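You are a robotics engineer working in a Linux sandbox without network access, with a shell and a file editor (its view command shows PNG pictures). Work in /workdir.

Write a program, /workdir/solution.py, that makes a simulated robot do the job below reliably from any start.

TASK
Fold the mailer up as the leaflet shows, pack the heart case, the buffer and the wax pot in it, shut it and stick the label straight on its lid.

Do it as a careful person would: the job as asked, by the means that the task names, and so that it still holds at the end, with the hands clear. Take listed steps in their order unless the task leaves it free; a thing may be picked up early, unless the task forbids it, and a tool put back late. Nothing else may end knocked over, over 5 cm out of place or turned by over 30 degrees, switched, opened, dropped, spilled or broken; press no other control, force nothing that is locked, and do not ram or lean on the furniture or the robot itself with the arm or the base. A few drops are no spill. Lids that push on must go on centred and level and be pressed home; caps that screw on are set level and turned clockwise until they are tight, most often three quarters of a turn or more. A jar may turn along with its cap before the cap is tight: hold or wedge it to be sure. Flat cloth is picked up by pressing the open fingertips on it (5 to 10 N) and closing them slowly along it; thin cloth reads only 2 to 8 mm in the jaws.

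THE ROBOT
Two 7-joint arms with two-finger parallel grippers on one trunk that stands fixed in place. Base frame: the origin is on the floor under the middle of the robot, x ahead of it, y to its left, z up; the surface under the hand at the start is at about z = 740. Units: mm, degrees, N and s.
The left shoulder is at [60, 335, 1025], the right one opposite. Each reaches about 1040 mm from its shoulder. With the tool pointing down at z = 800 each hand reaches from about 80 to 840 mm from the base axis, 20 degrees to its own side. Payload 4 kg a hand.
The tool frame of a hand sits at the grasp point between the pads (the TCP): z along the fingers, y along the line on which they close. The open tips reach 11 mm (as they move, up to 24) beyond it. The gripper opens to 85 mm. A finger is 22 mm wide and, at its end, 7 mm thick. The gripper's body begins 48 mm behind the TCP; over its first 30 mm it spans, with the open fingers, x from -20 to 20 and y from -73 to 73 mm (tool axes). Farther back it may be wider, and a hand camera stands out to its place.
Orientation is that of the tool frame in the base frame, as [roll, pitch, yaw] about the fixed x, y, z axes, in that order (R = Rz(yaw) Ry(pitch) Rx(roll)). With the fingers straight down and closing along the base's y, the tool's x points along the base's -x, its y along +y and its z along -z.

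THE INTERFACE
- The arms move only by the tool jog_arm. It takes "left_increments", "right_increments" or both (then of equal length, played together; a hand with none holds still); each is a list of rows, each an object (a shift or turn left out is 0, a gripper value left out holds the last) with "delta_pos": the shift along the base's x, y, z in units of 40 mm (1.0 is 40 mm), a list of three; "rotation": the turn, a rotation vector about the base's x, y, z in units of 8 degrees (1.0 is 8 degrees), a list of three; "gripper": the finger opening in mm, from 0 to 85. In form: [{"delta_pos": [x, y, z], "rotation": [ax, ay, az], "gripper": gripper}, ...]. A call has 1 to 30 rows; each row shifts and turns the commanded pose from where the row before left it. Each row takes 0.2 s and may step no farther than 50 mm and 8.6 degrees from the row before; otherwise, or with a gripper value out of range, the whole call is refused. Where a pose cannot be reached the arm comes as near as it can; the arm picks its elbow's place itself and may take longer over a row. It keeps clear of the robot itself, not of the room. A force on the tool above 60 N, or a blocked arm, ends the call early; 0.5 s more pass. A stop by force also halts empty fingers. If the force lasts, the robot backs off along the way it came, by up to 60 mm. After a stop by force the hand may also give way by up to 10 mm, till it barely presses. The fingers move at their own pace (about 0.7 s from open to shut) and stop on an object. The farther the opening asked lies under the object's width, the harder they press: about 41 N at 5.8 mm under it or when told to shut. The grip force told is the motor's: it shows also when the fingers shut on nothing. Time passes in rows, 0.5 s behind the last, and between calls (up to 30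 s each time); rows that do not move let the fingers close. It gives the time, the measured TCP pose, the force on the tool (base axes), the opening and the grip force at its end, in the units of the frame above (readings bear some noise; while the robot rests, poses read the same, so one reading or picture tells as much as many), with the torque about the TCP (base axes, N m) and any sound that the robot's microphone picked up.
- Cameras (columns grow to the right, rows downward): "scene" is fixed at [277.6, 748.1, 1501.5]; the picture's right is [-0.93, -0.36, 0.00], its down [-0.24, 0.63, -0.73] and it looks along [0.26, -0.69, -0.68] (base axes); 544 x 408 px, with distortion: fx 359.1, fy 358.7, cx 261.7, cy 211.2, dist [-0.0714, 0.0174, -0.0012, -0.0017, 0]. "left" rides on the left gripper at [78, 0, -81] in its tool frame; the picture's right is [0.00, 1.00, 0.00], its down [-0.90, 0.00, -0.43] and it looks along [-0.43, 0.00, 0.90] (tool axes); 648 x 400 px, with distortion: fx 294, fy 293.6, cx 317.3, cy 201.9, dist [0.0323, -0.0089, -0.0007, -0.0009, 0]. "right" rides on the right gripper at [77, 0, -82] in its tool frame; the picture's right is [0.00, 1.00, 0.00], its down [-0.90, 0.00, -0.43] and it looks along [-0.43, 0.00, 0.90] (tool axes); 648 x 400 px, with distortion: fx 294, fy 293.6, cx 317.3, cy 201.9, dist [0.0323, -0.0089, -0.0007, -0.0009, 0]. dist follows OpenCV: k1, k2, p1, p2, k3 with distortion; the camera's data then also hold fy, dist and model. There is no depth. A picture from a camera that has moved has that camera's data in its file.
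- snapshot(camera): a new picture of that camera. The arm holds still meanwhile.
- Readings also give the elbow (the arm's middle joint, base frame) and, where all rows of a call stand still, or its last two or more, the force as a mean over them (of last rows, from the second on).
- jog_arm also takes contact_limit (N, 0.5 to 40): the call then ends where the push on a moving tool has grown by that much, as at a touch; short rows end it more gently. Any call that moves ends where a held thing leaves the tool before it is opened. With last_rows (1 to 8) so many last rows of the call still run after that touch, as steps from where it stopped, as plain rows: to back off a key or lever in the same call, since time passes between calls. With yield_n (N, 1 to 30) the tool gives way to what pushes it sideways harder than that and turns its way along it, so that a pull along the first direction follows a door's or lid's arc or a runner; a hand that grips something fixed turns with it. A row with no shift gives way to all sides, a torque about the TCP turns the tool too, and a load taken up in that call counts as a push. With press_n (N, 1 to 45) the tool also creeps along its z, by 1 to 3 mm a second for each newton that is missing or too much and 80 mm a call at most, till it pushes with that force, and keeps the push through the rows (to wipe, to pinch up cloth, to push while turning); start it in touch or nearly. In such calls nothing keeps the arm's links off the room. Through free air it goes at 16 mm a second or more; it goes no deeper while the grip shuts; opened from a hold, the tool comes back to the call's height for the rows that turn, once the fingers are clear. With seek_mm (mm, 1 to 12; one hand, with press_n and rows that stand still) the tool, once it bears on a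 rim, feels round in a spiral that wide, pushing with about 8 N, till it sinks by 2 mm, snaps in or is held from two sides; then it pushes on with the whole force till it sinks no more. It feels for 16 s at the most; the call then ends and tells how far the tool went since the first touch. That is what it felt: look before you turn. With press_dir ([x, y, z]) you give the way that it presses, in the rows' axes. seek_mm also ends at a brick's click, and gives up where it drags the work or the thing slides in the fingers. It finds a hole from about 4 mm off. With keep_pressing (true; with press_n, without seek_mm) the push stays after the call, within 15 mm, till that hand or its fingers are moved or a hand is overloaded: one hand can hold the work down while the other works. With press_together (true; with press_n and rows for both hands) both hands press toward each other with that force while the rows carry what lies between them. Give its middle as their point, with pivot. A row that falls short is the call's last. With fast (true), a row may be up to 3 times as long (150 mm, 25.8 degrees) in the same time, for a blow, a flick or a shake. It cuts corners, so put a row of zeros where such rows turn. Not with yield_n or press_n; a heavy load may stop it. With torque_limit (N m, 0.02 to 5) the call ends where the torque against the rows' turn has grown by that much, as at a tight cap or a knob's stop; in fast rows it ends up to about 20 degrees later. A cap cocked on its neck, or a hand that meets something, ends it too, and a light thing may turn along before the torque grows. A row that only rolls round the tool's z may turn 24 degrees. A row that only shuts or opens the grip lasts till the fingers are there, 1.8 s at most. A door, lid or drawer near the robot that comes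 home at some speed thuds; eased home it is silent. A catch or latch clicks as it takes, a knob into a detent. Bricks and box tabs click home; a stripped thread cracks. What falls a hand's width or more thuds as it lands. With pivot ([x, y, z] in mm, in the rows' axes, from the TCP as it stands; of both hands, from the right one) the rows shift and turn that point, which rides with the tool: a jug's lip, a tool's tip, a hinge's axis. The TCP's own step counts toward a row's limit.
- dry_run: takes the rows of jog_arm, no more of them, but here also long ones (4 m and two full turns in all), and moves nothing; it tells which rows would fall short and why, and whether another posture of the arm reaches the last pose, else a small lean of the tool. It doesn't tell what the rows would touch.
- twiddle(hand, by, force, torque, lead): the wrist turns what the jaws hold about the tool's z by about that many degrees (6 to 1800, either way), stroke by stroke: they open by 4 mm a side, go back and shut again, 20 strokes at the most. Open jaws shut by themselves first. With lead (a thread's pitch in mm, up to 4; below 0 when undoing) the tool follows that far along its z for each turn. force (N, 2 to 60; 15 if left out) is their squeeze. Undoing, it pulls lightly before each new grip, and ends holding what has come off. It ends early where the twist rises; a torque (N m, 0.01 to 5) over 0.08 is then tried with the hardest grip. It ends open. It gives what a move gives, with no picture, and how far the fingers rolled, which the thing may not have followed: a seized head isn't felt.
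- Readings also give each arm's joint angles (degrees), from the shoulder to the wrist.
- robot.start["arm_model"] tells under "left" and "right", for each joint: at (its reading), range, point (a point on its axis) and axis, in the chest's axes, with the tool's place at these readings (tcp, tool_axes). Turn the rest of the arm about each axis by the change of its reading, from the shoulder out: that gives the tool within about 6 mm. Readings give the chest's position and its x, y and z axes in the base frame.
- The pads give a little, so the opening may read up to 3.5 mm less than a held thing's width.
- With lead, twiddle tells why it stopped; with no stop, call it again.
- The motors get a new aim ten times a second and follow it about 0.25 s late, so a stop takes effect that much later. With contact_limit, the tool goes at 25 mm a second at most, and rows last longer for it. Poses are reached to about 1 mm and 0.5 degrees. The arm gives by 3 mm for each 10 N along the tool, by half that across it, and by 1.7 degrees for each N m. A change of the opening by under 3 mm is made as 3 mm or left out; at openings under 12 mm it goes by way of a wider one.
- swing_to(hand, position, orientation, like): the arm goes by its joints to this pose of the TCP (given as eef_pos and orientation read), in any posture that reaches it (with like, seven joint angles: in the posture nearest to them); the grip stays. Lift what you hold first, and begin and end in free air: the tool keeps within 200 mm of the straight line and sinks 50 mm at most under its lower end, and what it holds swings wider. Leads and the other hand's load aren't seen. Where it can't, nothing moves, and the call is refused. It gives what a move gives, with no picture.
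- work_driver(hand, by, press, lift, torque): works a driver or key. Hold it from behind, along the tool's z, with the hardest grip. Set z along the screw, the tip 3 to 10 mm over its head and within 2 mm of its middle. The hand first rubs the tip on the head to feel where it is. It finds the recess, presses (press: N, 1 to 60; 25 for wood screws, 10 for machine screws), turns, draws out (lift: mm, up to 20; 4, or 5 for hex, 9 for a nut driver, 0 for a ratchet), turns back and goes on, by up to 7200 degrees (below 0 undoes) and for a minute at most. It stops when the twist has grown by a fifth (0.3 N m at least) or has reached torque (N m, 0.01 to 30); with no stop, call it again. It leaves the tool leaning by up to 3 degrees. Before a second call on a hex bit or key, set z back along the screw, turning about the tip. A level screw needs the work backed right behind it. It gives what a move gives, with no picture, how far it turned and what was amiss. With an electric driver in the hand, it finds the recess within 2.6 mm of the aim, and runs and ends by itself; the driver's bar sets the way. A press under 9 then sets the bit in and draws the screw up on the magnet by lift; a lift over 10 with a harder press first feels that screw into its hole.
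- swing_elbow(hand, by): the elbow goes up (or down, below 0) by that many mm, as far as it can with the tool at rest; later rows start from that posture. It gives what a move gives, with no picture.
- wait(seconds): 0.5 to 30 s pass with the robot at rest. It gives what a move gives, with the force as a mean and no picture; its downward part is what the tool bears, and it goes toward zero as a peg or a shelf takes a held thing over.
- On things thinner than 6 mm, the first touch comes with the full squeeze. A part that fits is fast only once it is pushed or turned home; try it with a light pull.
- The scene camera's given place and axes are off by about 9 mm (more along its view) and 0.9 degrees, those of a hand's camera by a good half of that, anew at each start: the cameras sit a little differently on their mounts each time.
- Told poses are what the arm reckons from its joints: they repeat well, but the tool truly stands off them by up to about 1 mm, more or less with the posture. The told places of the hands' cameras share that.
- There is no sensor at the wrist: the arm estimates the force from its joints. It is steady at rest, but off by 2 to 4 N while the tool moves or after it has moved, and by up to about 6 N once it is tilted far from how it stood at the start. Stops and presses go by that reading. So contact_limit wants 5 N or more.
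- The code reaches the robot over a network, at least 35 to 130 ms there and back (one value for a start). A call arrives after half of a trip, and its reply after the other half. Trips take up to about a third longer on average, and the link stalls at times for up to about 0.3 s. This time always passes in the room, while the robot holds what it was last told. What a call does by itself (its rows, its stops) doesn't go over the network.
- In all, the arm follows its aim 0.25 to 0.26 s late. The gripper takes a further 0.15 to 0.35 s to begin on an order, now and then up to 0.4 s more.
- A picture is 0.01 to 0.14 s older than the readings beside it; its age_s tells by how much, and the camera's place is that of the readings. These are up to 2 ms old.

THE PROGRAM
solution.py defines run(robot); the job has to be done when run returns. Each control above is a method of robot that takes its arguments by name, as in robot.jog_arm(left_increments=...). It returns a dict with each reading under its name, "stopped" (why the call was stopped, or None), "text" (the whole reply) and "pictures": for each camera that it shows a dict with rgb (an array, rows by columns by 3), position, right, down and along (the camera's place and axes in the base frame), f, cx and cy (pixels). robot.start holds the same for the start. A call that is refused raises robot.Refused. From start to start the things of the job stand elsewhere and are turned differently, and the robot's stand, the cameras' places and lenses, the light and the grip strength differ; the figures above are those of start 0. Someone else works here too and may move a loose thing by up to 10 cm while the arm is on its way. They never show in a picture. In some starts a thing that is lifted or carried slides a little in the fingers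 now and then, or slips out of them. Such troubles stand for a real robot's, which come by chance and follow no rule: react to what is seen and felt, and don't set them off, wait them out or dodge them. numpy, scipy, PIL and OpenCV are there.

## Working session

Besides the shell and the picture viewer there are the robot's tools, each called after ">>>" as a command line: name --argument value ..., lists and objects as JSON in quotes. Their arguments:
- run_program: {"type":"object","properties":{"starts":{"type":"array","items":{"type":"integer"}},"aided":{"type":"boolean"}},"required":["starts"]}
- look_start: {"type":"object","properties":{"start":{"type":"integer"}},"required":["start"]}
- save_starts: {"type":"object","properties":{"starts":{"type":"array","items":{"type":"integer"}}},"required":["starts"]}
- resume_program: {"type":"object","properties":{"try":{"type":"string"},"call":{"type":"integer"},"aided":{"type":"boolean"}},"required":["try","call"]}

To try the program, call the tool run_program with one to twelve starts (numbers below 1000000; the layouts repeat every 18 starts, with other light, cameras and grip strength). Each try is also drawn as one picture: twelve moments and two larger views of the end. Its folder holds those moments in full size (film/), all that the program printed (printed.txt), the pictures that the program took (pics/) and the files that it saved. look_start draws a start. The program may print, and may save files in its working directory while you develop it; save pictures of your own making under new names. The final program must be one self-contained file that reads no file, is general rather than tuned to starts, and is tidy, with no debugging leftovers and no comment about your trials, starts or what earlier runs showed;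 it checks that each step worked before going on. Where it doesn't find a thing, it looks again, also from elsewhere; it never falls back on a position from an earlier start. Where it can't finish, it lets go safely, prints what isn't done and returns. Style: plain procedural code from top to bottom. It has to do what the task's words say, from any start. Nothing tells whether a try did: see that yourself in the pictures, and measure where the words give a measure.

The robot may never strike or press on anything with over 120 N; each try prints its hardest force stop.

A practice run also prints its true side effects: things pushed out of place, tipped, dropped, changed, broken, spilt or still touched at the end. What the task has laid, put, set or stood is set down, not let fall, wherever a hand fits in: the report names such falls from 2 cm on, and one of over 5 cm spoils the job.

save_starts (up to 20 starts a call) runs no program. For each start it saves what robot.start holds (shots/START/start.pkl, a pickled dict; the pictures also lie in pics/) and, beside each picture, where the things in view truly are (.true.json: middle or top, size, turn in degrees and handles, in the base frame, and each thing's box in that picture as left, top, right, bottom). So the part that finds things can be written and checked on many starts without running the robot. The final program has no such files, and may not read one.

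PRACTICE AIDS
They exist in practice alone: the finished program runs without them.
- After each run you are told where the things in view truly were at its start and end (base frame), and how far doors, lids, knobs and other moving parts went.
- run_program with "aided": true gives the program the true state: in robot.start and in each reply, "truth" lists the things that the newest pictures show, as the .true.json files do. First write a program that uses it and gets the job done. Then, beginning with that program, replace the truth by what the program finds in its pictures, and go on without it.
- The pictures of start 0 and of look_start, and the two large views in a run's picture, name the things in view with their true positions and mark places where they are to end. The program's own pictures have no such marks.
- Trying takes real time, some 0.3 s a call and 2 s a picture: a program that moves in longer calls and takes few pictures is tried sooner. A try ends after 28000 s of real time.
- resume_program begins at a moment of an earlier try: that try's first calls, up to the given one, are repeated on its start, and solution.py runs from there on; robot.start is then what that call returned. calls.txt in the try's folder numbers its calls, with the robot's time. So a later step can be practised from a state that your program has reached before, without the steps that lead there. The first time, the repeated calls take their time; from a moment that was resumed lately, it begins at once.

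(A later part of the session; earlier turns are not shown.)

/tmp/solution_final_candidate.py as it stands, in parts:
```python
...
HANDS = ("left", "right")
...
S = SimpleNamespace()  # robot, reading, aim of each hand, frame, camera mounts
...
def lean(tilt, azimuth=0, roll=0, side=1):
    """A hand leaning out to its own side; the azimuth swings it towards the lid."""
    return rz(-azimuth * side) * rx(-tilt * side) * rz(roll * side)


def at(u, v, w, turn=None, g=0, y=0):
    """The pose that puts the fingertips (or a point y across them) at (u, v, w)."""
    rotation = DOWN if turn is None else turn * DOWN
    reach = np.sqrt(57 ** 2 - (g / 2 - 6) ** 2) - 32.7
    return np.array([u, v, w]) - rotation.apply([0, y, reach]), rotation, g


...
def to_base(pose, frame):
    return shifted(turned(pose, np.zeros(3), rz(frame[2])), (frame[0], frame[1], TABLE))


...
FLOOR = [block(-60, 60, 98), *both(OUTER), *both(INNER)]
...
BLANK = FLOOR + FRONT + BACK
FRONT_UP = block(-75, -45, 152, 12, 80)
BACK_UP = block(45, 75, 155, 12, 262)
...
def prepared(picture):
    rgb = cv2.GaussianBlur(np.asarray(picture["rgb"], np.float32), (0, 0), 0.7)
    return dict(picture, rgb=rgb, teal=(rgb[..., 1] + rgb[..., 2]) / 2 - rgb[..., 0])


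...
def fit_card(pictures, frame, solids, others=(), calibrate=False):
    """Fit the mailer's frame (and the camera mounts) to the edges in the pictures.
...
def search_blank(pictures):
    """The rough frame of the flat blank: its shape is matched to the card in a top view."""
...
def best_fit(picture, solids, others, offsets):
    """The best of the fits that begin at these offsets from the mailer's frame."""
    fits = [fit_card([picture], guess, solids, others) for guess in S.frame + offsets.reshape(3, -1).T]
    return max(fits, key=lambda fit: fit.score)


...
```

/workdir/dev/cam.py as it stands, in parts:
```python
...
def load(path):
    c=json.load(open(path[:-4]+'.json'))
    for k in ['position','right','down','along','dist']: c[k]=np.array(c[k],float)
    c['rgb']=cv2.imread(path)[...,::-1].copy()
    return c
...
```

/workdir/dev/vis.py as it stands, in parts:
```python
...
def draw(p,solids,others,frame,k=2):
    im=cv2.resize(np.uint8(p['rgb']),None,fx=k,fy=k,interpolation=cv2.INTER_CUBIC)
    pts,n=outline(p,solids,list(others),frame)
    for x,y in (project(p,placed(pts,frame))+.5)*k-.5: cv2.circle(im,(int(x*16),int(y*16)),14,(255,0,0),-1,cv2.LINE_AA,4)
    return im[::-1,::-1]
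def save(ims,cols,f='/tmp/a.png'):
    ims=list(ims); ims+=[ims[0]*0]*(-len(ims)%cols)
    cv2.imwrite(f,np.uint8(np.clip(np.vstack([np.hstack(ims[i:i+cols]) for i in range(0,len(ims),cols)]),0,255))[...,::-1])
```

View /tmp/a.png

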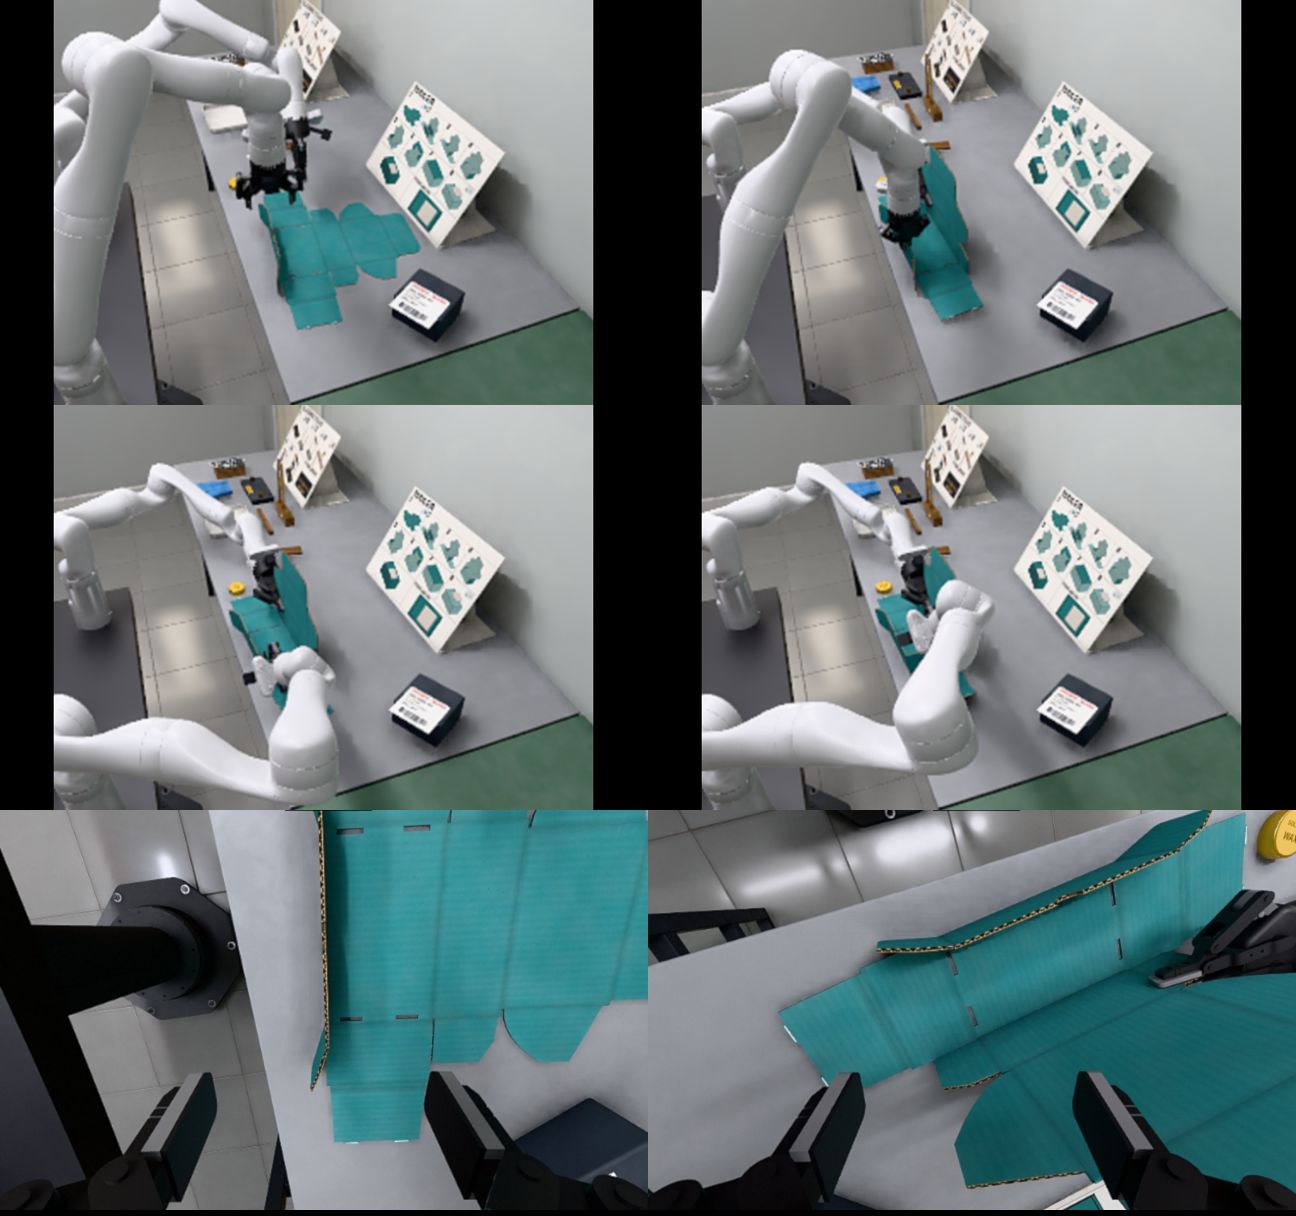

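```bash
cd /workdir; cat dev/vis.py; cat runs/083_start114/pics/056_right.json; cat dev/build.py
```

```text
import glob,pickle,sys
for f in sorted(glob.glob('/workdir/src/*.py')): exec(open(f).read())
np.set_printoptions(suppress=True,linewidth=200,precision=2)
S.mount={h:np.zeros(6) for h in HANDS}
def pics(d): return [prepared(pickle.load(open(f,'rb'))) for f in sorted(glob.glob(f'/workdir/runs/{d}/pic*.pkl'))]
def tf(p,name='mailer'):
    for t in p['truth']:
        if t['name']==name: return (t['centre'][0],t['centre'][1],(t['yaw']+270)%360-180)
def draw(p,solids,others,frame,k=2):
    im=cv2.resize(np.uint8(p['rgb']),None,fx=k,fy=k,interpolation=cv2.INTER_CUBIC)
    pts,n=outline(p,solids,list(others),frame)
    for x,y in (project(p,placed(pts,frame))+.5)*k-.5: cv2.circle(im,(int(x*16),int(y*16)),14,(255,0,0),-1,cv2.LINE_AA,4)
    return im[::-1,::-1]
def save(ims,cols,f='/tmp/a.png'):
    ims=list(ims); ims+=[ims[0]*0]*(-len(ims)%cols)
    cv2.imwrite(f,np.uint8(np.clip(np.vstack([np.hstack(ims[i:i+cols]) for i in range(0,len(ims),cols)]),0,255))[...,::-1])
{"position": [422.4, -104.2, 1026.9], "right": [0.274, 0.9304, 0.2432], "down": [0.8772, -0.3455, 0.3334], "along": [0.3942, 0.122, -0.9109], "f": 294.0, "cx": 317.3, "cy": 201.9, "fy": 293.6, "dist": [0.0323, -0.0089, -0.0007, -0.0009, 0], "model": "radial", "age_s": 0.052}# build.py [body.py [mark.pkl]] -> solution.py ; no args = the final program
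import sys,glob,pickle,base64
src=''.join(open(f).read() for f in sorted(glob.glob('/workdir/src/*.py')))
if len(sys.argv)>1:
    model=pickle.load(open('/workdir/shots/0/start.pkl','rb'))['arm_model']
    blob=base64.b64encode(open(sys.argv[2],'rb').read()).decode() if len(sys.argv)>2 else None
    kin=open('/workdir/dev/kin.py').read()
    src+=f"\n_k={{}}; exec({kin!r},_k); clearance=_k['clearance']\nMODEL={model!r}\nBLOB={blob!r}\n"+open('/workdir/dev/tail.py').read()+open(sys.argv[1]).read()
open('/workdir/solution.py','w').write(src)
```

```bash
cd /workdir; cat >> dev/vis.py <<'E'
import json
def saved(d):
    out={}
    for f in sorted(glob.glob(f'/workdir/runs/{d}/pics/*.png')):
        n,h=f.split('/')[-1][:-4].split('_')
        if h=='scene' or n=='000': continue
        p=json.load(open(f[:-3]+'json')); p.update(rgb=cv2.imread(f)[...,::-1].copy(),hand=h); out[int(n)]=prepared(p)
    return out
def calib(P):
    L=[P[k] for k in sorted(P)][:6]; S.mount={h:np.zeros(6) for h in HANDS}
    f=fit_card(L,search_blank(L[:2]),BLANK,calibrate=True); S.mount=f.mounts; S.frame=f.frame; return f
E
cat > /tmp/i.py <<'E'
exec(open('/workdir/dev/vis.py').read())
P=saved('083_start114'); f=calib(P); print(f)
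p=P[56]
# the place: from the camera pose
R=np.array([p['right'],p['down'],p['along']])
for a in (-4,0,4,8,12):
    pos,rot,_=to_base(at(-30,-130,190,lean(15,0,20,-1),85),(0,0,a)); print(a,rot.apply([0,1,0]), np.array(p['position'])-pos-rot.apply([77,0,-82]))
E
python /tmp/i.py
```

```text
namespace(frame=(np.float64(560.5157848051867), np.float64(-4.9797239394903015), np.float64(-8.146427721245175)), mounts={'left': array([-2.06,  3.81, -0.5 , -0.04, -0.68, -0.41]), 'right': array([-2.41, -3.79, -0.78, -0.69,  0.42,  0.12])}, share=np.float64(0.9303482587064676), score=np.float64(1248.5273631840796))
-4 [0.4  0.88 0.24] [533.48  17.     0.17]
0 [0.34 0.91 0.24] [524.76  24.45   0.17]
4 [0.28 0.93 0.24] [515.53  31.28   0.17]
8 [0.21 0.95 0.24] [505.86  37.45   0.17]
12 [0.15 0.96 0.24] [495.77  42.92   0.17]
```

```bash
cd /workdir; cat > /tmp/i.py <<'E'
exec(open('/workdir/dev/vis.py').read())
P=saved('083_start114'); f=calib(P)
p=P[56]; S.frame=(515.5,30,4)
a=best_fit(p,FLOOR,[FRONT_UP,BACK_UP],np.zeros(3)); print(np.round(a.frame,1),a.share,a.score)
b=best_fit(p,FLOOR,[FRONT_UP,BACK_UP],np.mgrid[-28:29:14,-28:29:14,0:1]); print(np.round(b.frame,1),b.share,b.score)
save([draw(p,FLOOR,[FRONT_UP,BACK_UP],f) for f in (a.frame,b.frame)],1)
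E
python /tmp/i.py
```

```text
[513.8  26.9   4.6] 0.7108433734939759 41.93975903614458
[513.9  26.9   4.6] 0.7375 43.5125
```

View /tmp/a.png

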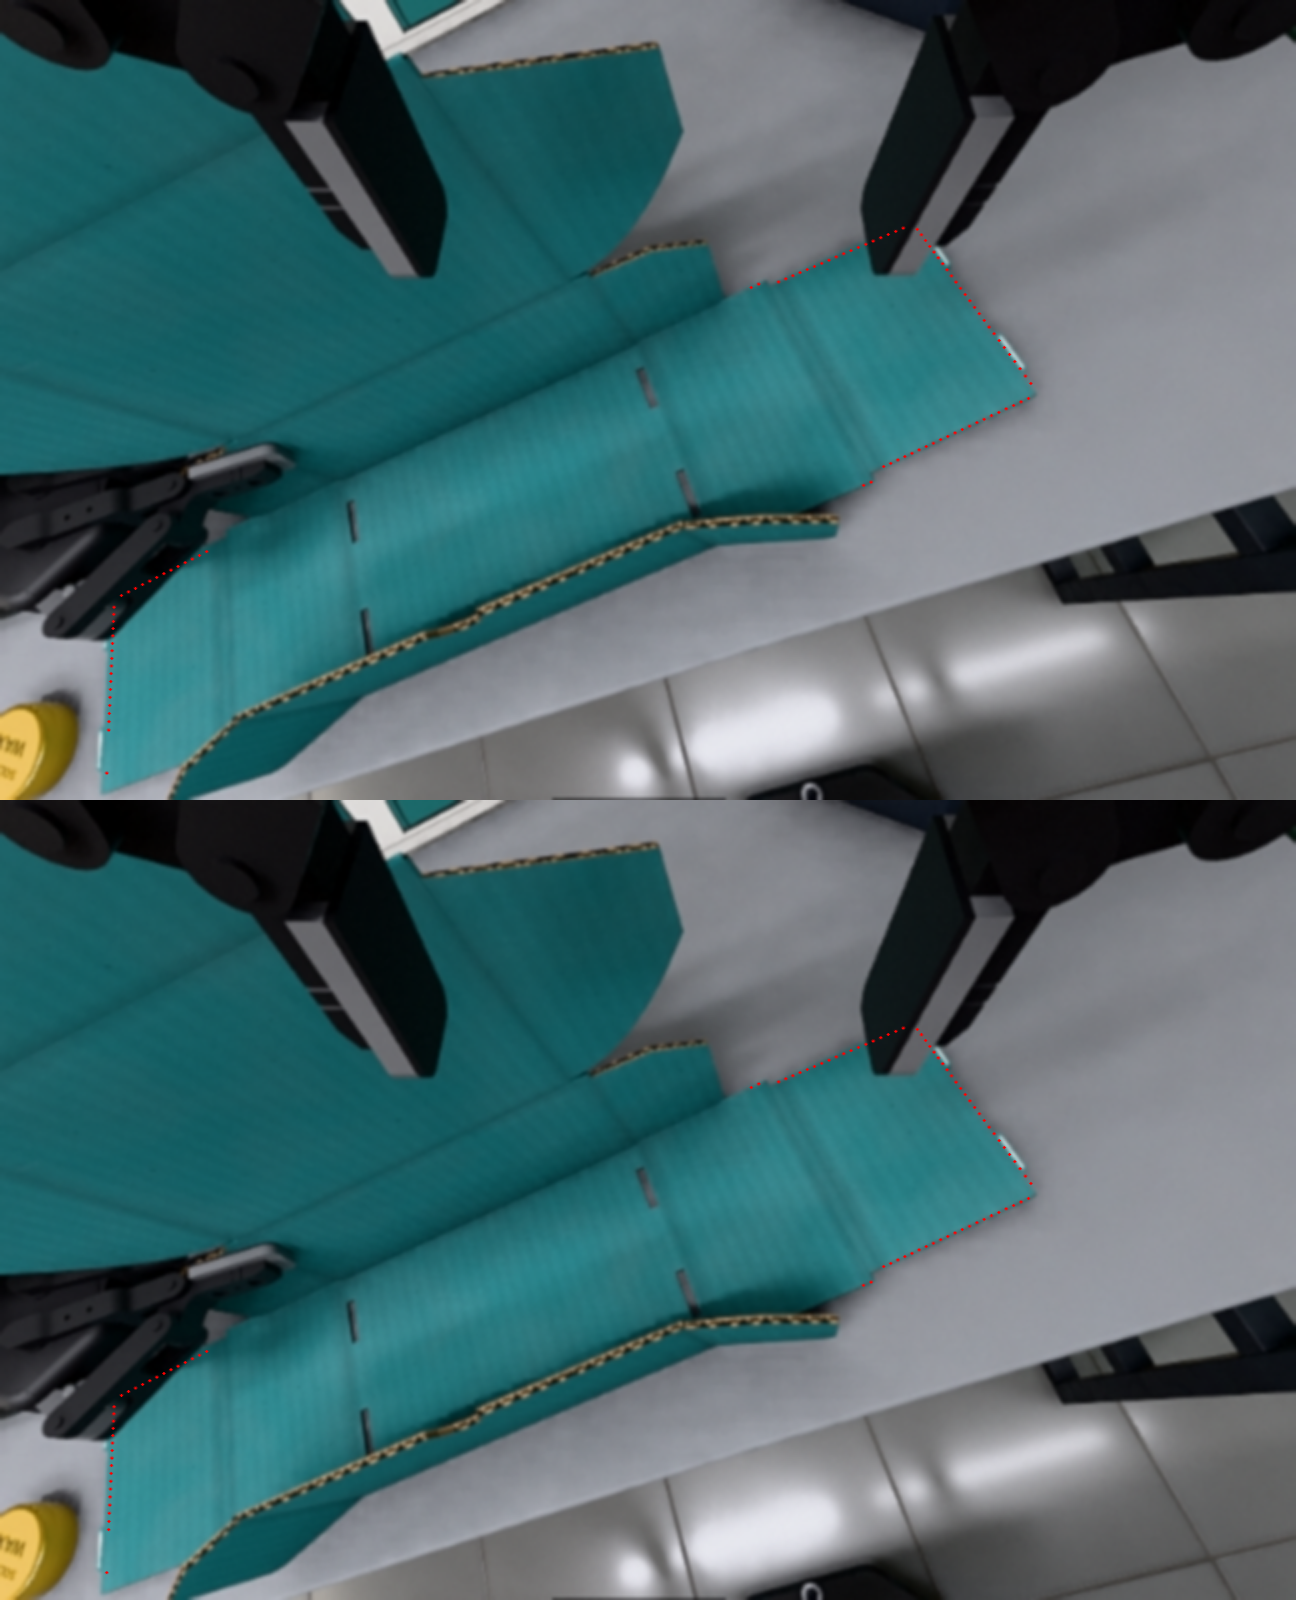

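```bash
cd /workdir; python dev/build.py dev/t2.py; cat dev/tail.py; cat dev/lg.sh dev/ang.sh
```

```text
# ================= development aids (not part of the final program)
import pickle, sys, time, base64
np.set_printoptions(suppress=True, linewidth=200)
D = SimpleNamespace(n=0, T={}, moved=[], was={}, seen=[], k=0, log=open('log.txt', 'w'))
def say(*a):
    print(*a, file=D.log, flush=True)
def note(r):
    for t in r.get('truth', []) or []:
        o = D.T.get(t['name'])
        if o and t['name'] in SOLID and (np.linalg.norm(np.subtract(o['centre'], t['centre'])) > 2.5 or abs(o['yaw'] - t['yaw']) > 2): D.moved.append(f"{t['name'][0]}{np.round(local(t['centre'], S.frame)).astype(int).tolist()}{t['yaw'] - S.frame[2]:.0f}/{t['tilt']}".replace(' ', ''))
        D.T[t['name']] = t
    D.seen = [t['name'] for t in r.get('truth', []) or []]
def truth_frame(name='mailer'):
    t = D.T[name]; return (t['centre'][0], t['centre'][1], (t['yaw'] + 270) % 360 - 180)
def line(kind, who, r):
    s = f"#{D.n} t{r['time_s']:.0f} {who}:"
    for h in HANDS:
        g = r[h + '_opening']; R = Rotation.from_euler('xyz', r[h + '_orientation'], degrees=True)
        tip = local(np.array(r[h + '_eef_pos']) + R.apply([0, 0, np.sqrt(57**2 - (g / 2 - 6)**2) - 32.7]), S.frame)
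        new = f" {h[0].upper()}{np.round(tip, 1).tolist()} g{g:.1f} F{np.round(rz(-S.frame[2]).apply(r[h + '_wrist_force'])).astype(int).tolist()}"
        now = np.r_[r[h + '_eef_pos'], g, np.array(r[h + '_wrist_force']) / 3]
        if np.abs(now - D.was.get(h, 0)).max() > 1: s += new; D.was[h] = now
    gp = clearance(MODEL, r); s = s.replace(', ', ',') + (' gap%.0f/%.0f' % gp) * int(min(gp) < 25)
    if 'mailer' in D.T:
        m = D.T['mailer']; short = lambda n: ''.join(w[0] for w in n.split()[1:]) if n != 'mailer lid' else 'lid'
        s += f" |{np.array(m['centre']).astype(int).tolist()}{m['yaw'] + 90:.0f}/{m.get('tilt')} ".replace(', ', ',') + ' '.join(f"{short(n)}={D.T[n]['now']:.0f}" for n in sorted(D.seen) if 'now' in D.T[n] and abs(D.T[n]['now'] - D.was.get(n, 0)) > 1.5)
        D.was.update({n: D.T[n]['now'] for n in D.seen if 'now' in D.T[n] and abs(D.T[n]['now'] - D.was.get(n, 0)) > 1.5})
    say(s, *D.moved); D.moved = []
    say('   J', *[str(np.round(r[h + '_joint angles']).astype(int).tolist()).replace(' ', '') + str(np.round(r[h + '_elbow']).astype(int).tolist()).replace(' ', '') for h in HANDS])
    extra = [l for l in r['text'].split('\n') if l and 'joints allow' not in l and not l.startswith(('left_', 'right_', 'chest', 'time_s', 'stops so'))]
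    if extra: say('   !!', ' | '.join(extra)[:300])
class Spy:
    def __init__(self, robot): self.robot = robot; self.start = robot.start; self.Refused = robot.Refused; note(robot.start)
    def __getattr__(self, name):
        def call(**kw):
            f = sys._getframe(1)
            while f.f_code.co_name in ('move', 'grip', 'pause', 'swing', 'look'): f = f.f_back
            r = getattr(self.robot, name)(**kw); D.n += 1; note(r)
            if name == 'snapshot':
                pic = dict(r['pictures'][kw['camera']]); pic['truth'] = r.get('truth'); pic['hand'] = kw['camera']; pic['who'] = f.f_code.co_name; pic['frame'] = S.frame; pic['mount'] = S.mount
                pic['reading'] = {k: v for k, v in S.reading.items() if k not in ('pictures', 'truth')}
                pickle.dump(pic, open(f'pic{D.n:03d}.pkl', 'wb')); say(f'#{D.n} pic', kw['camera'], f.f_code.co_name)
            elif name != 'dry_run': line(name, f.f_code.co_name, r)
            return r
        return call
def mark(tag):
    d = {k: v for k, v in vars(S).items() if k not in ('robot', 'reading', 'aim')}
    d['aim'] = {h: (p, r.as_quat(), g) for h, (p, r, g) in S.aim.items()}
    pickle.dump((D.n, d), open(f'mark_{tag}.pkl', 'wb')); say('MARK', tag, D.n)
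def restore(robot, blob):
    begin(robot)
    D.n, d = pickle.loads(base64.b64decode(blob)); vars(S).update(d)
    S.aim = {h: (p, Rotation.from_quat(q), g) for h, (p, q, g) in d['aim'].items()}
#!/bin/bash
# lg.sh run from to [width]
awk -v a=$2 -v b=$3 '/^#/{n=substr($1,2)+0} n>=a&&n<=b&&!/^   J/' /workdir/runs/$1/log.txt | sed -E "s/ ?(left|right) joints allow[^]]*\] ?\|?//g" | grep -v -x "   !!" | cut -c1-${4:-230}
dev/lg.sh $1 $2 $3 220 | sed -E 's/ g([0-9]+)\.[0-9]/ g\1/g; s/_side_wall//; s/ \|\[[^]]*\][^ ]* / /' | grep -E "=|click"
```

>>> run_program --starts '[114,109]' --aided true

```text
start 114: the program ran to its end; ended at 447 s after 233 calls; force stops 0; side effects: none; picture: runs/084_start114/film.png
truly, at the start (base frame, mm): mailer middle [562.0, -5.0, 741.0], turned -98.0 degrees; heart case middle [581.0, 424.0, 748.0], turned 111.0 degrees; mailer inside top [566.0, -6.0, 743.0], turned -98.0 degrees; buffer middle [695.0, 470.0, 748.0], turned 170.0 degrees; wax pot middle [479.0, 242.0, 748.0], turned 52.0 degrees; label middle [740.0, -332.0, 815.0], turned -60.0 degrees; mailer right outer wall middle [542.0, -140.0, 741.0], turned to -0.0 degrees (shut 90.0, open 0.0); mailer right wall top middle [536.0, -180.0, 741.0], turned to 0.0 degrees (shut 90.0, open 0.0); mailer right front ear middle [450.0, -111.0, 741.0], turned to -0.0 degrees (shut 90.0, open 0.0); mailer right inner wall middle [531.0, -220.0, 741.0], turned to 0.0 degrees (shut 90.0, open 0.0); mailer right back ear middle [638.0, -139.0, 741.0], turned to 0.0 degrees (shut 90.0, open 0.0); mailer front wall middle [466.0, 9.0, 741.0], turned to 0.0 degrees (shut 90.0, open 0.0); mailer back wall middle [657.0, -19.0, 741.0], turned to -0.0 degrees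 (shut 90.0, open 0.0); mailer left inner wall middle [593.0, 210.0, 741.0], turned to 0.0 degrees (shut 90.0, open 0.0); mailer left front ear middle [485.0, 129.0, 741.0], turned to -0.0 degrees (shut 90.0, open 0.0); mailer left wall top middle [587.0, 170.0, 741.0], turned to 0.0 degrees (shut 90.0, open 0.0)
truly, at the end (base frame, mm): mailer middle [513.0, 33.0, 741.0], turned -86.0 degrees; label middle [515.0, 11.0, 816.0], turned -86.0 degrees; mailer right wall top middle [519.0, -62.0, 816.0], turned to 92.8 degrees (shut 90.0, open 0.0); mailer lid middle [513.0, 33.0, 814.0], turned to 91.5 degrees (shut 90.0, open 0.0); mailer left wall top middle [506.0, 128.0, 816.0], turned to 92.4 degrees (shut 90.0, open 0.0); mailer right lid wing middle [520.0, -49.0, 787.0], turned to 99.6 degrees (shut 90.0, open 0.0); mailer front wall middle [453.0, 29.0, 779.0], turned to 89.4 degrees (shut 90.0, open 0.0); mailer tuck flap middle [456.0, 29.0, 778.0], turned to 88.2 degrees (shut 90.0, open 0.0); mailer right front ear middle [487.0, -64.0, 778.0], turned to 89.5 degrees (shut 90.0, open 0.0); mailer left lid wing middle [509.0, 115.0, 787.0], turned to 99.3 degrees (shut 90.0, open 0.0); mailer right inner wall middle [519.0, -58.0, 779.0], turned to 86.7 degrees (shut 90.0, open 0.0); mailer left outer wall middle [506.0, 131.0, 779.0], turned to 89.6 degrees (shut 90.0, open 0.0); mailer right outer wall middle [520.0, -65.0, 779.0], turned to 89.7 degrees (shut 90.0, open 0.0); mailer left inner wall middle [506.0, 124.0, 779.0], turned to 87.1 degrees (shut 90.0, open 0.0); mailer back wall middle [571.0, 37.0, 779.0], turned to 90.8 degrees (shut 90.0, open 0.0)
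truly, parts that move: mailer right outer wall turns from 90 (shut) to 0 (open) degrees: -0 at the start, -0 to 90.4 on the way, 89.7 at the end; mailer right wall top turns from 90 (shut) to 0 (open) degrees: 0 at the start, -0.1 to 94 on the way, 92.8 at the end; mailer right front ear turns from 90 (shut) to 0 (open) degrees: -0 at the start, -27.9 to 154.9 on the way, 89.5 at the end; mailer right inner wall turns from 90 (shut) to 0 (open) degrees: 0 at the start, 0 to 114.3 on the way, 86.7 at the end; mailer right back ear turns from 90 (shut) to 0 (open) degrees: 0 at the start, -0.6 to 158.1 on the way, 89.5 at the end; mailer front wall turns from 90 (shut) to 0 (open) degrees: 0 at the start, 0 to 147.3 on the way, 89.4 at the end; mailer back wall turns from 90 (shut) to 0 (open) degrees: -0 at the start, -0 to 91 on the way, 90.8 at the end; mailer left inner wall turns from 90 (shut) to 0 (open) degrees: 0 at the start, 0 to 109.4 on the way, 87.1 at the end
The mailer is folded, packed, shut and labelled.

start 109: the program ran to its end; ended at 463 s after 235 calls; force stops 0; side effects: none; picture: runs/084_start109/film.png
truly, at the start (base frame, mm): mailer middle [547.0, -29.0, 741.0], turned -99.0 degrees; heart case middle [464.0, 273.0, 748.0], turned 14.0 degrees; mailer inside top [551.0, -30.0, 743.0], turned -99.0 degrees; buffer middle [754.0, 204.0, 748.0], turned -91.0 degrees; wax pot middle [427.0, 455.0, 748.0], turned 60.0 degrees; label middle [622.0, -313.0, 815.0], turned -59.0 degrees; mailer right outer wall middle [526.0, -164.0, 741.0], turned to -0.0 degrees (shut 90.0, open 0.0); mailer right wall top middle [520.0, -204.0, 741.0], turned to 0.0 degrees (shut 90.0, open 0.0); mailer right front ear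 middle [434.0, -135.0, 741.0], turned to -0.0 degrees (shut 90.0, open 0.0); mailer right inner wall middle [513.0, -244.0, 741.0], turned to 0.0 degrees (shut 90.0, open 0.0); mailer right back ear middle [622.0, -164.0, 741.0], turned to 0.0 degrees (shut 90.0, open 0.0); label feeder middle [654.0, -294.0, 777.0], turned -59.0 degrees; mailer front wall middle [452.0, -14.0, 741.0], turned to -0.0 degrees (shut 90.0, open 0.0); mailer back wall middle [643.0, -45.0, 741.0], turned to -0.0 degrees (shut 90.0, open 0.0); mailer left inner wall middle [581.0, 185.0, 741.0], turned to 0.0 degrees (shut 90.0, open 0.0); mailer right lid wing middle [718.0, -173.0, 741.0], turned to 0.0 degrees (shut 90.0, open 0.0)
truly, at the end (base frame, mm): mailer middle [497.0, 163.0, 741.0], turned -86.0 degrees; label middle [502.0, 141.0, 816.0], turned -85.0 degrees; mailer right wall top middle [503.0, 68.0, 817.0], turned to 89.2 degrees (shut 90.0, open 0.0); mailer left wall top middle [490.0, 257.0, 816.0], turned to 91.4 degrees (shut 90.0, open 0.0); mailer lid middle [497.0, 163.0, 814.0], turned to 91.5 degrees (shut 90.0, open 0.0); mailer right lid wing middle [504.0, 81.0, 787.0], turned to 99.7 degrees (shut 90.0, open 0.0); mailer right front ear middle [471.0, 65.0, 778.0], turned to 89.5 degrees (shut 90.0, open 0.0); mailer right inner wall middle [503.0, 71.0, 780.0], turned to 90.3 degrees (shut 90.0, open 0.0); mailer right outer wall middle [504.0, 64.0, 779.0], turned to 89.6 degrees (shut 90.0, open 0.0); mailer front wall middle [437.0, 158.0, 779.0], turned to 89.4 degrees (shut 90.0, open 0.0); mailer tuck flap middle [440.0, 158.0, 778.0], turned to 88.2 degrees (shut 90.0, open 0.0); mailer left lid wing middle [492.0, 245.0, 786.0], turned to 98.1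 degrees (shut 90.0, open 0.0); mailer left outer wall middle [489.0, 261.0, 779.0], turned to 89.6 degrees (shut 90.0, open 0.0); mailer left inner wall middle [490.0, 254.0, 779.0], turned to 88.0 degrees (shut 90.0, open 0.0); mailer back wall middle [555.0, 167.0, 779.0], turned to 90.8 degrees (shut 90.0, open 0.0); brass hook middle [677.0, 615.0, 774.0], turned -90.0 degrees
truly, parts that move: mailer right outer wall turns from 90 (shut) to 0 (open) degrees: -0 at the start, -0 to 90.4 on the way, 89.6 at the end; mailer right wall top turns from 90 (shut) to 0 (open) degrees: 0 at the start, 0 to 91 on the way, 89.2 at the end; mailer right front ear turns from 90 (shut) to 0 (open) degrees: -0 at the start, -27.9 to 147.9 on the way, 89.5 at the end; mailer right inner wall turns from 90 (shut) to 0 (open) degrees: 0 at the start, 0 to 111.2 on the way, 90.3 at the end; mailer right back ear turns from 90 (shut) to 0 (open) degrees: 0 at the start, -1.4 to 161 on the way, 89.5 at the end; mailer front wall turns from 90 (shut) to 0 (open) degrees: -0 at the start, -0 to 147.2 on the way, 89.4 at the end; mailer back wall turns from 90 (shut) to 0 (open) degrees: -0 at the start, -0 to 91 on the way, 90.8 at the end; mailer left inner wall turns from 90 (shut) to 0 (open) degrees: 0 at the start, 0 to 108.2 on the way, 88 at the end
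The mailer is folded, packed, shut and labelled.
```

```bash
cd /workdir; cat > solution.py <<'E'
def run(robot):
    r=robot.start
    print({k:v for k,v in r.items() if k.endswith(('pos','opening','force','tation')) or k in('stopped','time_s')})
    for cam in ('scene','right','left'):
        r=robot.snapshot(camera=cam)
        print(cam,[(t['name'][7:],t['centre'],t.get('now'),t['yaw'] if t['name']=='mailer' else '') for t in r['truth'] if t['name'] in('mailer','mailer back wall','mailer right back ear','mailer right front ear','mailer right lid wing')])
E
dev/lg.sh 084_start114 40 62 200
```

```text
#40 t87 take_back_wall: L[113.3,69.1,67.5] g3.1 F[2,2,-1] |[515,22,784]4/17 
#41 t92 raise_back_wall: L[58.5,79.8,58.6] g3.1 F[4,3,5] R[-60.0,-28.9,43.5] g2.8 F[-2,-3,3] |[515,28,742]4/0 bw=90 row=0
#42 t92 raise_back_wall: L[58.5,79.6,58.6] g3.1 F[4,4,12] |[514,28,742]4/0 
#43 t94 raise_back_wall: R[-59.9,-29.2,44.1] g44.1 F[0,-1,0] |[514,28,742]4/0 fw=88
#44 t96 raise_back_wall: R[-30.7,-128.8,190.2] g85.0 F[0,0,0] |[514,28,741]4/0 
#45 pic right refit
   fit [512.6  27.9   4.2] 0.88 (514.0, 28.0, 4.0)
#46 t98 fold_ears: R[-106.7,-131.2,15.4] g0.0 F[1,-1,-1] |[514,28,741]4/0 rwt=1
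#47 t104 fold_ears: R[-34.4,-63.3,15.6] g0.0 F[2,-1,0] |[514,29,741]3/0 fw=83 rfe=155
#48 t106 fold_ears: R[-20.9,-180.9,49.7] g0.0 F[1,-2,-2] |[514,29,741]3/0 rfe=86
#49 t108 fold_ears: R[92.6,-132.2,15.6] g0.0 F[1,-1,0] |[514,29,741]3/0 
#50 t114 fold_ears: R[32.4,-63.3,15.9] g0.0 F[0,-2,-2] |[515,29,742]4/0 rbe=158
#51 t115 fold_ears: R[19.0,-181.8,49.9] g0.0 F[1,1,-1] |[515,29,741]4/0 rbe=88
MARK fold_side_wall4 51
#52 t117 double_side_wall: L[58.0,89.4,63.4] g3.1 F[2,1,0] R[-12.9,-274.0,15.2] g0.0 F[1,-1,0] |[514,33,755]4/6 low=2 lwt=2
#53 t118 double_side_wall: R[-12.5,-227.6,14.9] g0.0 F[2,-2,-2] |[514,33,755]4/5 
#54 t119 double_side_wall: L[59.4,80.4,57.3] g3.1 F[1,7,9] R[-12.7,-217.4,36.0] g0.0 F[3,-1,-3] |[515,30,741]4/0 low=0 riw=9 row=17 rwt=9
#55 t122 double_side_wall: R[-12.2,-92.2,121.6] g0.0 F[1,-1,-1] |[515,30,741]4/0 rbe=90 rfe=90 riw=6 row=90 rwt=6
#56 t123 double_side_wall: R[-12.3,-81.6,74.7] g62.3 F[0,0,2] |[514,30,741]3/0 riw=14 rwt=68
#57 t125 double_side_wall: R[-12.2,-80.8,58.4] g48.6 F[-1,0,5] |[514,30,741]3/0 riw=48 rwt=72
#58 t126 double_side_wall: R[-12.0,-90.4,30.9] g37.4 F[0,-1,3] |[514,30,741]3/0 riw=87 rwt=74
#59 t127 double_side_wall: R[-12.8,-93.5,30.5] g25.9 F[1,-3,2] |[514,30,741]3/0 riw=97
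#60 t128 double_side_wall: R[-12.7,-92.3,31.3] g23.1 F[1,-3,0] |[514,30,742]3/0 riw=103 rwt=67
#61 t130 double_side_wall: L[59.2,80.6,57.2] g3.1 F[2,4,0] R[-12.8,-94.1,32.1] g17.1 F[0,0,0] |[514,30,742]3/0 riw=108
   !! stopped in row 1 (right hand): the held thing left the tool; the commanded pose is now the measured one
#62 t131 double_side_wall: L[59.2,80.6,57.1] g3.1 F[1,6,9] R[-11.5,-95.3,32.7] g14.7 F[0,0,-1] |[515,30,742]4/0 riw=110
```

>>> resume_program --try "083_start114" --call 49 --aided true

```text
start 114: the program ran to its end; ended at 108 s after 3 calls; force stops 0; side effects: pk box back is still touched; pk box left back ear is still touched; picture: runs/085_start114/film.png
truly, at the start (base frame, mm): mailer middle [562.0, -5.0, 741.0], turned -98.0 degrees; heart case middle [581.0, 424.0, 748.0], turned 111.0 degrees; mailer inside top [566.0, -6.0, 743.0], turned -98.0 degrees; buffer middle [695.0, 470.0, 748.0], turned 170.0 degrees; wax pot middle [479.0, 242.0, 748.0], turned 52.0 degrees; label middle [740.0, -332.0, 815.0], turned -60.0 degrees; mailer right outer wall middle [542.0, -140.0, 741.0], turned to -0.0 degrees (shut 90.0, open 0.0); mailer right wall top middle [536.0, -180.0, 741.0], turned to 0.0 degrees (shut 90.0, open 0.0); mailer right front ear middle [450.0, -111.0, 741.0], turned to -0.0 degrees (shut 90.0, open 0.0); mailer right inner wall middle [531.0, -220.0, 741.0], turned to 0.0 degrees (shut 90.0, open 0.0); mailer right back ear middle [638.0, -139.0, 741.0], turned to 0.0 degrees (shut 90.0, open 0.0); mailer front wall middle [466.0, 9.0, 741.0], turned to 0.0 degrees (shut 90.0, open 0.0); mailer back wall middle [657.0, -19.0, 741.0], turned to -0.0 degrees (shut 90.0, open 0.0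); mailer left inner wall middle [593.0, 210.0, 741.0], turned to 0.0 degrees (shut 90.0, open 0.0); mailer left front ear middle [485.0, 129.0, 741.0], turned to -0.0 degrees (shut 90.0, open 0.0); mailer left wall top middle [587.0, 170.0, 741.0], turned to 0.0 degrees (shut 90.0, open 0.0)
truly, at the end (base frame, mm): mailer middle [514.0, 29.0, 741.0], turned -87.0 degrees; heart case middle [581.0, 424.0, 748.0], turned 111.0 degrees; mailer inside top [518.0, 29.0, 743.0], turned -87.0 degrees; buffer middle [695.0, 470.0, 748.0], turned 170.0 degrees; wax pot middle [477.0, 326.0, 748.0], turned 64.0 degrees; label middle [740.0, -332.0, 815.0], turned -60.0 degrees; mailer left back ear middle [565.0, 154.0, 778.0], turned to 0.9 degrees (shut 90.0, open 0.0); mailer right back ear middle [581.0, -89.0, 778.0], turned to -0.8 degrees (shut 90.0, open 0.0); mailer left lid wing middle [566.0, 147.0, 874.0], turned to 0.1 degrees (shut 90.0, open 0.0); mailer left outer wall middle [506.0, 165.0, 742.0], turned to 0.5 degrees (shut 90.0, open 0.0); mailer right outer wall middle [522.0, -107.0, 742.0], turned to 0.4 degrees (shut 90.0, open 0.0); mailer right wall top middle [525.0, -148.0, 742.0], turned to 1.2 degrees (shut 90.0, open 0.0); mailer back wall middle [573.0, 33.0, 779.0], turned to 90.1 degrees (shut 90.0, open 0.0); mailer left wall top middle [504.0, 206.0, 742.0], turned to 0.0 degrees (shut 90.0, open 0.0); mailer right lid wing middle [579.0, -82.0, 874.0], turned to 1.3 degrees (shut 90.0, open 0.0); mailer right inner wall middle [527.0, -188.0, 744.0], turned to 1.2 degrees (shut 90.0, open 0.0)
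truly, parts that move: mailer right outer wall turns from 90 (shut) to 0 (open) degrees: -0 at the start, -0 to 7.8 on the way, 0.4 at the end; mailer right wall top turns from 90 (shut) to 0 (open) degrees: 0 at the start, -0.2 to 3.9 on the way, 1.2 at the end; mailer right front ear turns from 90 (shut) to 0 (open) degrees: -0 at the start, -35.9 to 155.9 on the way, 86.7 at the end; mailer right inner wall turns from 90 (shut) to 0 (open) degrees: 0 at the start, 0 to 1.2 on the way, 1.2 at the end; mailer right back ear turns from 90 (shut) to 0 (open) degrees: 0 at the start, -0.8 to 0 on the way, -0.8 at the end; mailer front wall turns from 90 (shut) to 0 (open) degrees: 0 at the start, 0 to 149 on the way, 84.6 at the end; mailer back wall turns from 90 (shut) to 0 (open) degrees: -0 at the start, -0.1 to 90.2 on the way, 90.1 at the end; mailer left inner wall turns from 90 (shut) to 0 (open) degrees: 0 at the start, 0 to 0 on the way, 0 at the end
{'stopped': None, 'time_s': 108.1, 'left_eef_pos': [566.5, 136.9, 803.8], 'left_orientation': [-178.7, -75.7, -87.3], 'left_wrist_force': [4.9, 3.5, 10.4], 'left_opening': 3.1, 'left_finger_force': 15.9, 'right_eef_pos': [618.4, -113.3, 771.3], 'right_orientation': [130.1, 0.0, -176.0], 'right_wrist_force': [1.1, -0.1, -1.6], 'right_opening': 0.0, 'right_finger_force': 17.1}
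scene [('', [514.0, 29.0, 741.0], None, -87.0), ('right back ear', [581.0, -89.0, 778.0], -0.8, ''), ('back wall', [573.0, 33.0, 779.0], 90.1, ''), ('right lid wing', [579.0, -82.0, 874.0], 1.3, '')]
right [('', [514.0, 29.0, 741.0], None, -87.0), ('right back ear', [581.0, -89.0, 778.0], -0.8, ''), ('back wall', [573.0, 33.0, 779.0], 90.1, ''), ('right lid wing', [579.0, -82.0, 874.0], 1.3, '')]
left [('', [514.0, 29.0, 741.0], None, -87.0), ('right back ear', [581.0, -89.0, 778.0], -0.8, ''), ('back wall', [573.0, 33.0, 779.0], 90.1, ''), ('right lid wing', [579.0, -82.0, 874.0], 1.3, '')]
```

>>> resume_program --try "083_start114" --call 50 --aided true

```text
start 114: the program ran to its end; ended at 114 s after 3 calls; force stops 0; side effects: pk box back is still touched; pk box right back ear is still touched; pk box left back ear is still touched; pk box right dust is still touched; pk box right side is still touched; picture: runs/086_start114/film.png
truly, at the start (base frame, mm): mailer middle [562.0, -5.0, 741.0], turned -98.0 degrees; heart case middle [581.0, 424.0, 748.0], turned 111.0 degrees; mailer inside top [566.0, -6.0, 743.0], turned -98.0 degrees; buffer middle [695.0, 470.0, 748.0], turned 170.0 degrees; wax pot middle [479.0, 242.0, 748.0], turned 52.0 degrees; label middle [740.0, -332.0, 815.0], turned -60.0 degrees; mailer right outer wall middle [542.0, -140.0, 741.0], turned to -0.0 degrees (shut 90.0, open 0.0); mailer right wall top middle [536.0, -180.0, 741.0], turned to 0.0 degrees (shut 90.0, open 0.0); mailer right front ear middle [450.0, -111.0, 741.0], turned to -0.0 degrees (shut 90.0, open 0.0); mailer right inner wall middle [531.0, -220.0, 741.0], turned to 0.0 degrees (shut 90.0, open 0.0); mailer right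 back ear middle [638.0, -139.0, 741.0], turned to 0.0 degrees (shut 90.0, open 0.0); mailer front wall middle [466.0, 9.0, 741.0], turned to 0.0 degrees (shut 90.0, open 0.0); mailer back wall middle [657.0, -19.0, 741.0], turned to -0.0 degrees (shut 90.0, open 0.0); mailer left inner wall middle [593.0, 210.0, 741.0], turned to 0.0 degrees (shut 90.0, open 0.0); mailer left front ear middle [485.0, 129.0, 741.0], turned to -0.0 degrees (shut 90.0, open 0.0); mailer left wall top middle [587.0, 170.0, 741.0], turned to 0.0 degrees (shut 90.0, open 0.0)
truly, at the end (base frame, mm): mailer middle [514.0, 52.0, 746.0], turned -88.0 degrees; mailer inside top [518.0, 52.0, 748.0], turned -88.0 degrees; buffer middle [695.0, 470.0, 748.0], turned 170.0 degrees; wax pot middle [476.0, 332.0, 748.0], turned 61.0 degrees; label middle [740.0, -332.0, 815.0], turned -60.0 degrees; mailer right back ear middle [551.0, -37.0, 787.0], turned to 94.6 degrees (shut 90.0, open 0.0); mailer left back ear middle [567.0, 177.0, 777.0], turned to 6.1 degrees (shut 90.0, open 0.0); mailer right outer wall middle [519.0, -83.0, 748.0], turned to -7.3 degrees (shut 90.0, open 0.0); mailer left lid wing middle [581.0, 176.0, 872.0], turned to 0.1 degrees (shut 90.0, open 0.0); mailer right wall top middle [520.0, -124.0, 744.0], turned to 1.3 degrees (shut 90.0, open 0.0); mailer right front ear middle [480.0, -44.0, 789.0], turned to 86.6 degrees (shut 90.0, open 0.0); mailer left outer wall middle [509.0, 188.0, 741.0], turned to 2.7 degrees (shut 90.0, open 0.0); mailer back wall middle [574.0, 56.0, 784.0], turned to 88.0 degrees (shut 90.0, open 0.0); mailer right inner wall middle [521.0, -164.0, 743.0], turned to 1.3 degrees (shut 90.0, open 0.0); mailer right lid wing middle [580.0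, -53.0, 884.0], turned to 17.5 degrees (shut 90.0, open 0.0); mailer left wall top middle [508.0, 229.0, 741.0], turned to 0.4 degrees (shut 90.0, open 0.0)
truly, parts that move: mailer right outer wall turns from 90 (shut) to 0 (open) degrees: -0 at the start, -7.3 to 0.4 on the way, -7.3 at the end; mailer right wall top turns from 90 (shut) to 0 (open) degrees: 0 at the start, 0 to 1.3 on the way, 1.3 at the end; mailer right front ear turns from 90 (shut) to 0 (open) degrees: -0 at the start, -0 to 86.6 on the way, 86.6 at the end; mailer right inner wall turns from 90 (shut) to 0 (open) degrees: 0 at the start, 0 to 1.3 on the way, 1.3 at the end; mailer right back ear turns from 90 (shut) to 0 (open) degrees: 0 at the start, -0.8 to 94.6 on the way, 94.6 at the end; mailer front wall turns from 90 (shut) to 0 (open) degrees: 0 at the start, 0 to 0 on the way, 0 at the end; mailer back wall turns from 90 (shut) to 0 (open) degrees: -0 at the start, -0 to 90.1 on the way, 88 at the end; mailer left inner wall turns from 90 (shut) to 0 (open) degrees: 0 at the start, 0 to 0 on the way, 0 at the end
{'stopped': None, 'time_s': 113.8, 'left_eef_pos': [570.7, 150.2, 799.7], 'left_orientation': [178.7, -74.8, -84.6], 'left_wrist_force': [1.4, 23.0, 4.4], 'left_mean force': [1.35, 23.18, 4.49], 'left_opening': 4.5, 'left_finger_force': 17.1, 'right_eef_pos': [559.7, -61.6, 771.7], 'right_orientation': [128.6, 0.7, -177.3], 'right_wrist_force': [2.9, -24.2, 2.2], 'right_mean force': [3.0, -24.38, 2.06], 'right_opening': 0.0, 'right_finger_force': 16.1}
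scene [('', [514.0, 52.0, 746.0], None, -88.0), ('right back ear', [551.0, -37.0, 787.0], 94.6, ''), ('right front ear', [480.0, -44.0, 789.0], 86.6, ''), ('back wall', [574.0, 56.0, 784.0], 88.0, ''), ('right lid wing', [580.0, -53.0, 884.0], 17.5, '')]
right [('', [514.0, 52.0, 746.0], None, -88.0), ('right back ear', [551.0, -37.0, 787.0], 94.6, ''), ('right front ear', [480.0, -44.0, 789.0], 86.6, ''), ('back wall', [574.0, 56.0, 784.0], 88.0, ''), ('right lid wing', [580.0, -53.0, 884.0], 17.5, '')]
left [('', [514.0, 52.0, 746.0], None, -88.0), ('right back ear', [551.0, -37.0, 787.0], 94.6, ''), ('right front ear', [480.0, -44.0, 789.0], 86.6, ''), ('back wall', [574.0, 56.0, 784.0], 88.0, ''), ('right lid wing', [580.0, -53.0, 884.0], 17.5, '')]
```

```bash
cd /workdir; ls runs/086_start114/pics runs/086_start114/film; python - <<'E'
from PIL import Image
import glob
fs=sorted(glob.glob('runs/086_start114/pics/*.png'))[-3:]+sorted(glob.glob('runs/086_start114/film/*.png'))[-1:]
print(fs)
W=Image.new('RGB',(1296,820))
for k,f in enumerate(fs): W.paste(Image.open(f).convert('RGB'),((k%2)*648,(k//2)*410))
W.save('/tmp/a.png')
E
```

```text
runs/086_start114/film:
00_107s.png
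01_107s.png
02_114s.png
03_114s.png
04_114s.png
05_114s.png
06_114s.png
07_114s.png
08_114s.png
09_114s.png
10_114s.png
11_114s.png

runs/086_start114/pics:
067_scene.json
067_scene.png
068_right.json
068_right.png
069_left.json
069_left.png
['runs/086_start114/pics/067_scene.png', 'runs/086_start114/pics/068_right.png', 'runs/086_start114/pics/069_left.png', 'runs/086_start114/film/11_114s.png']
```

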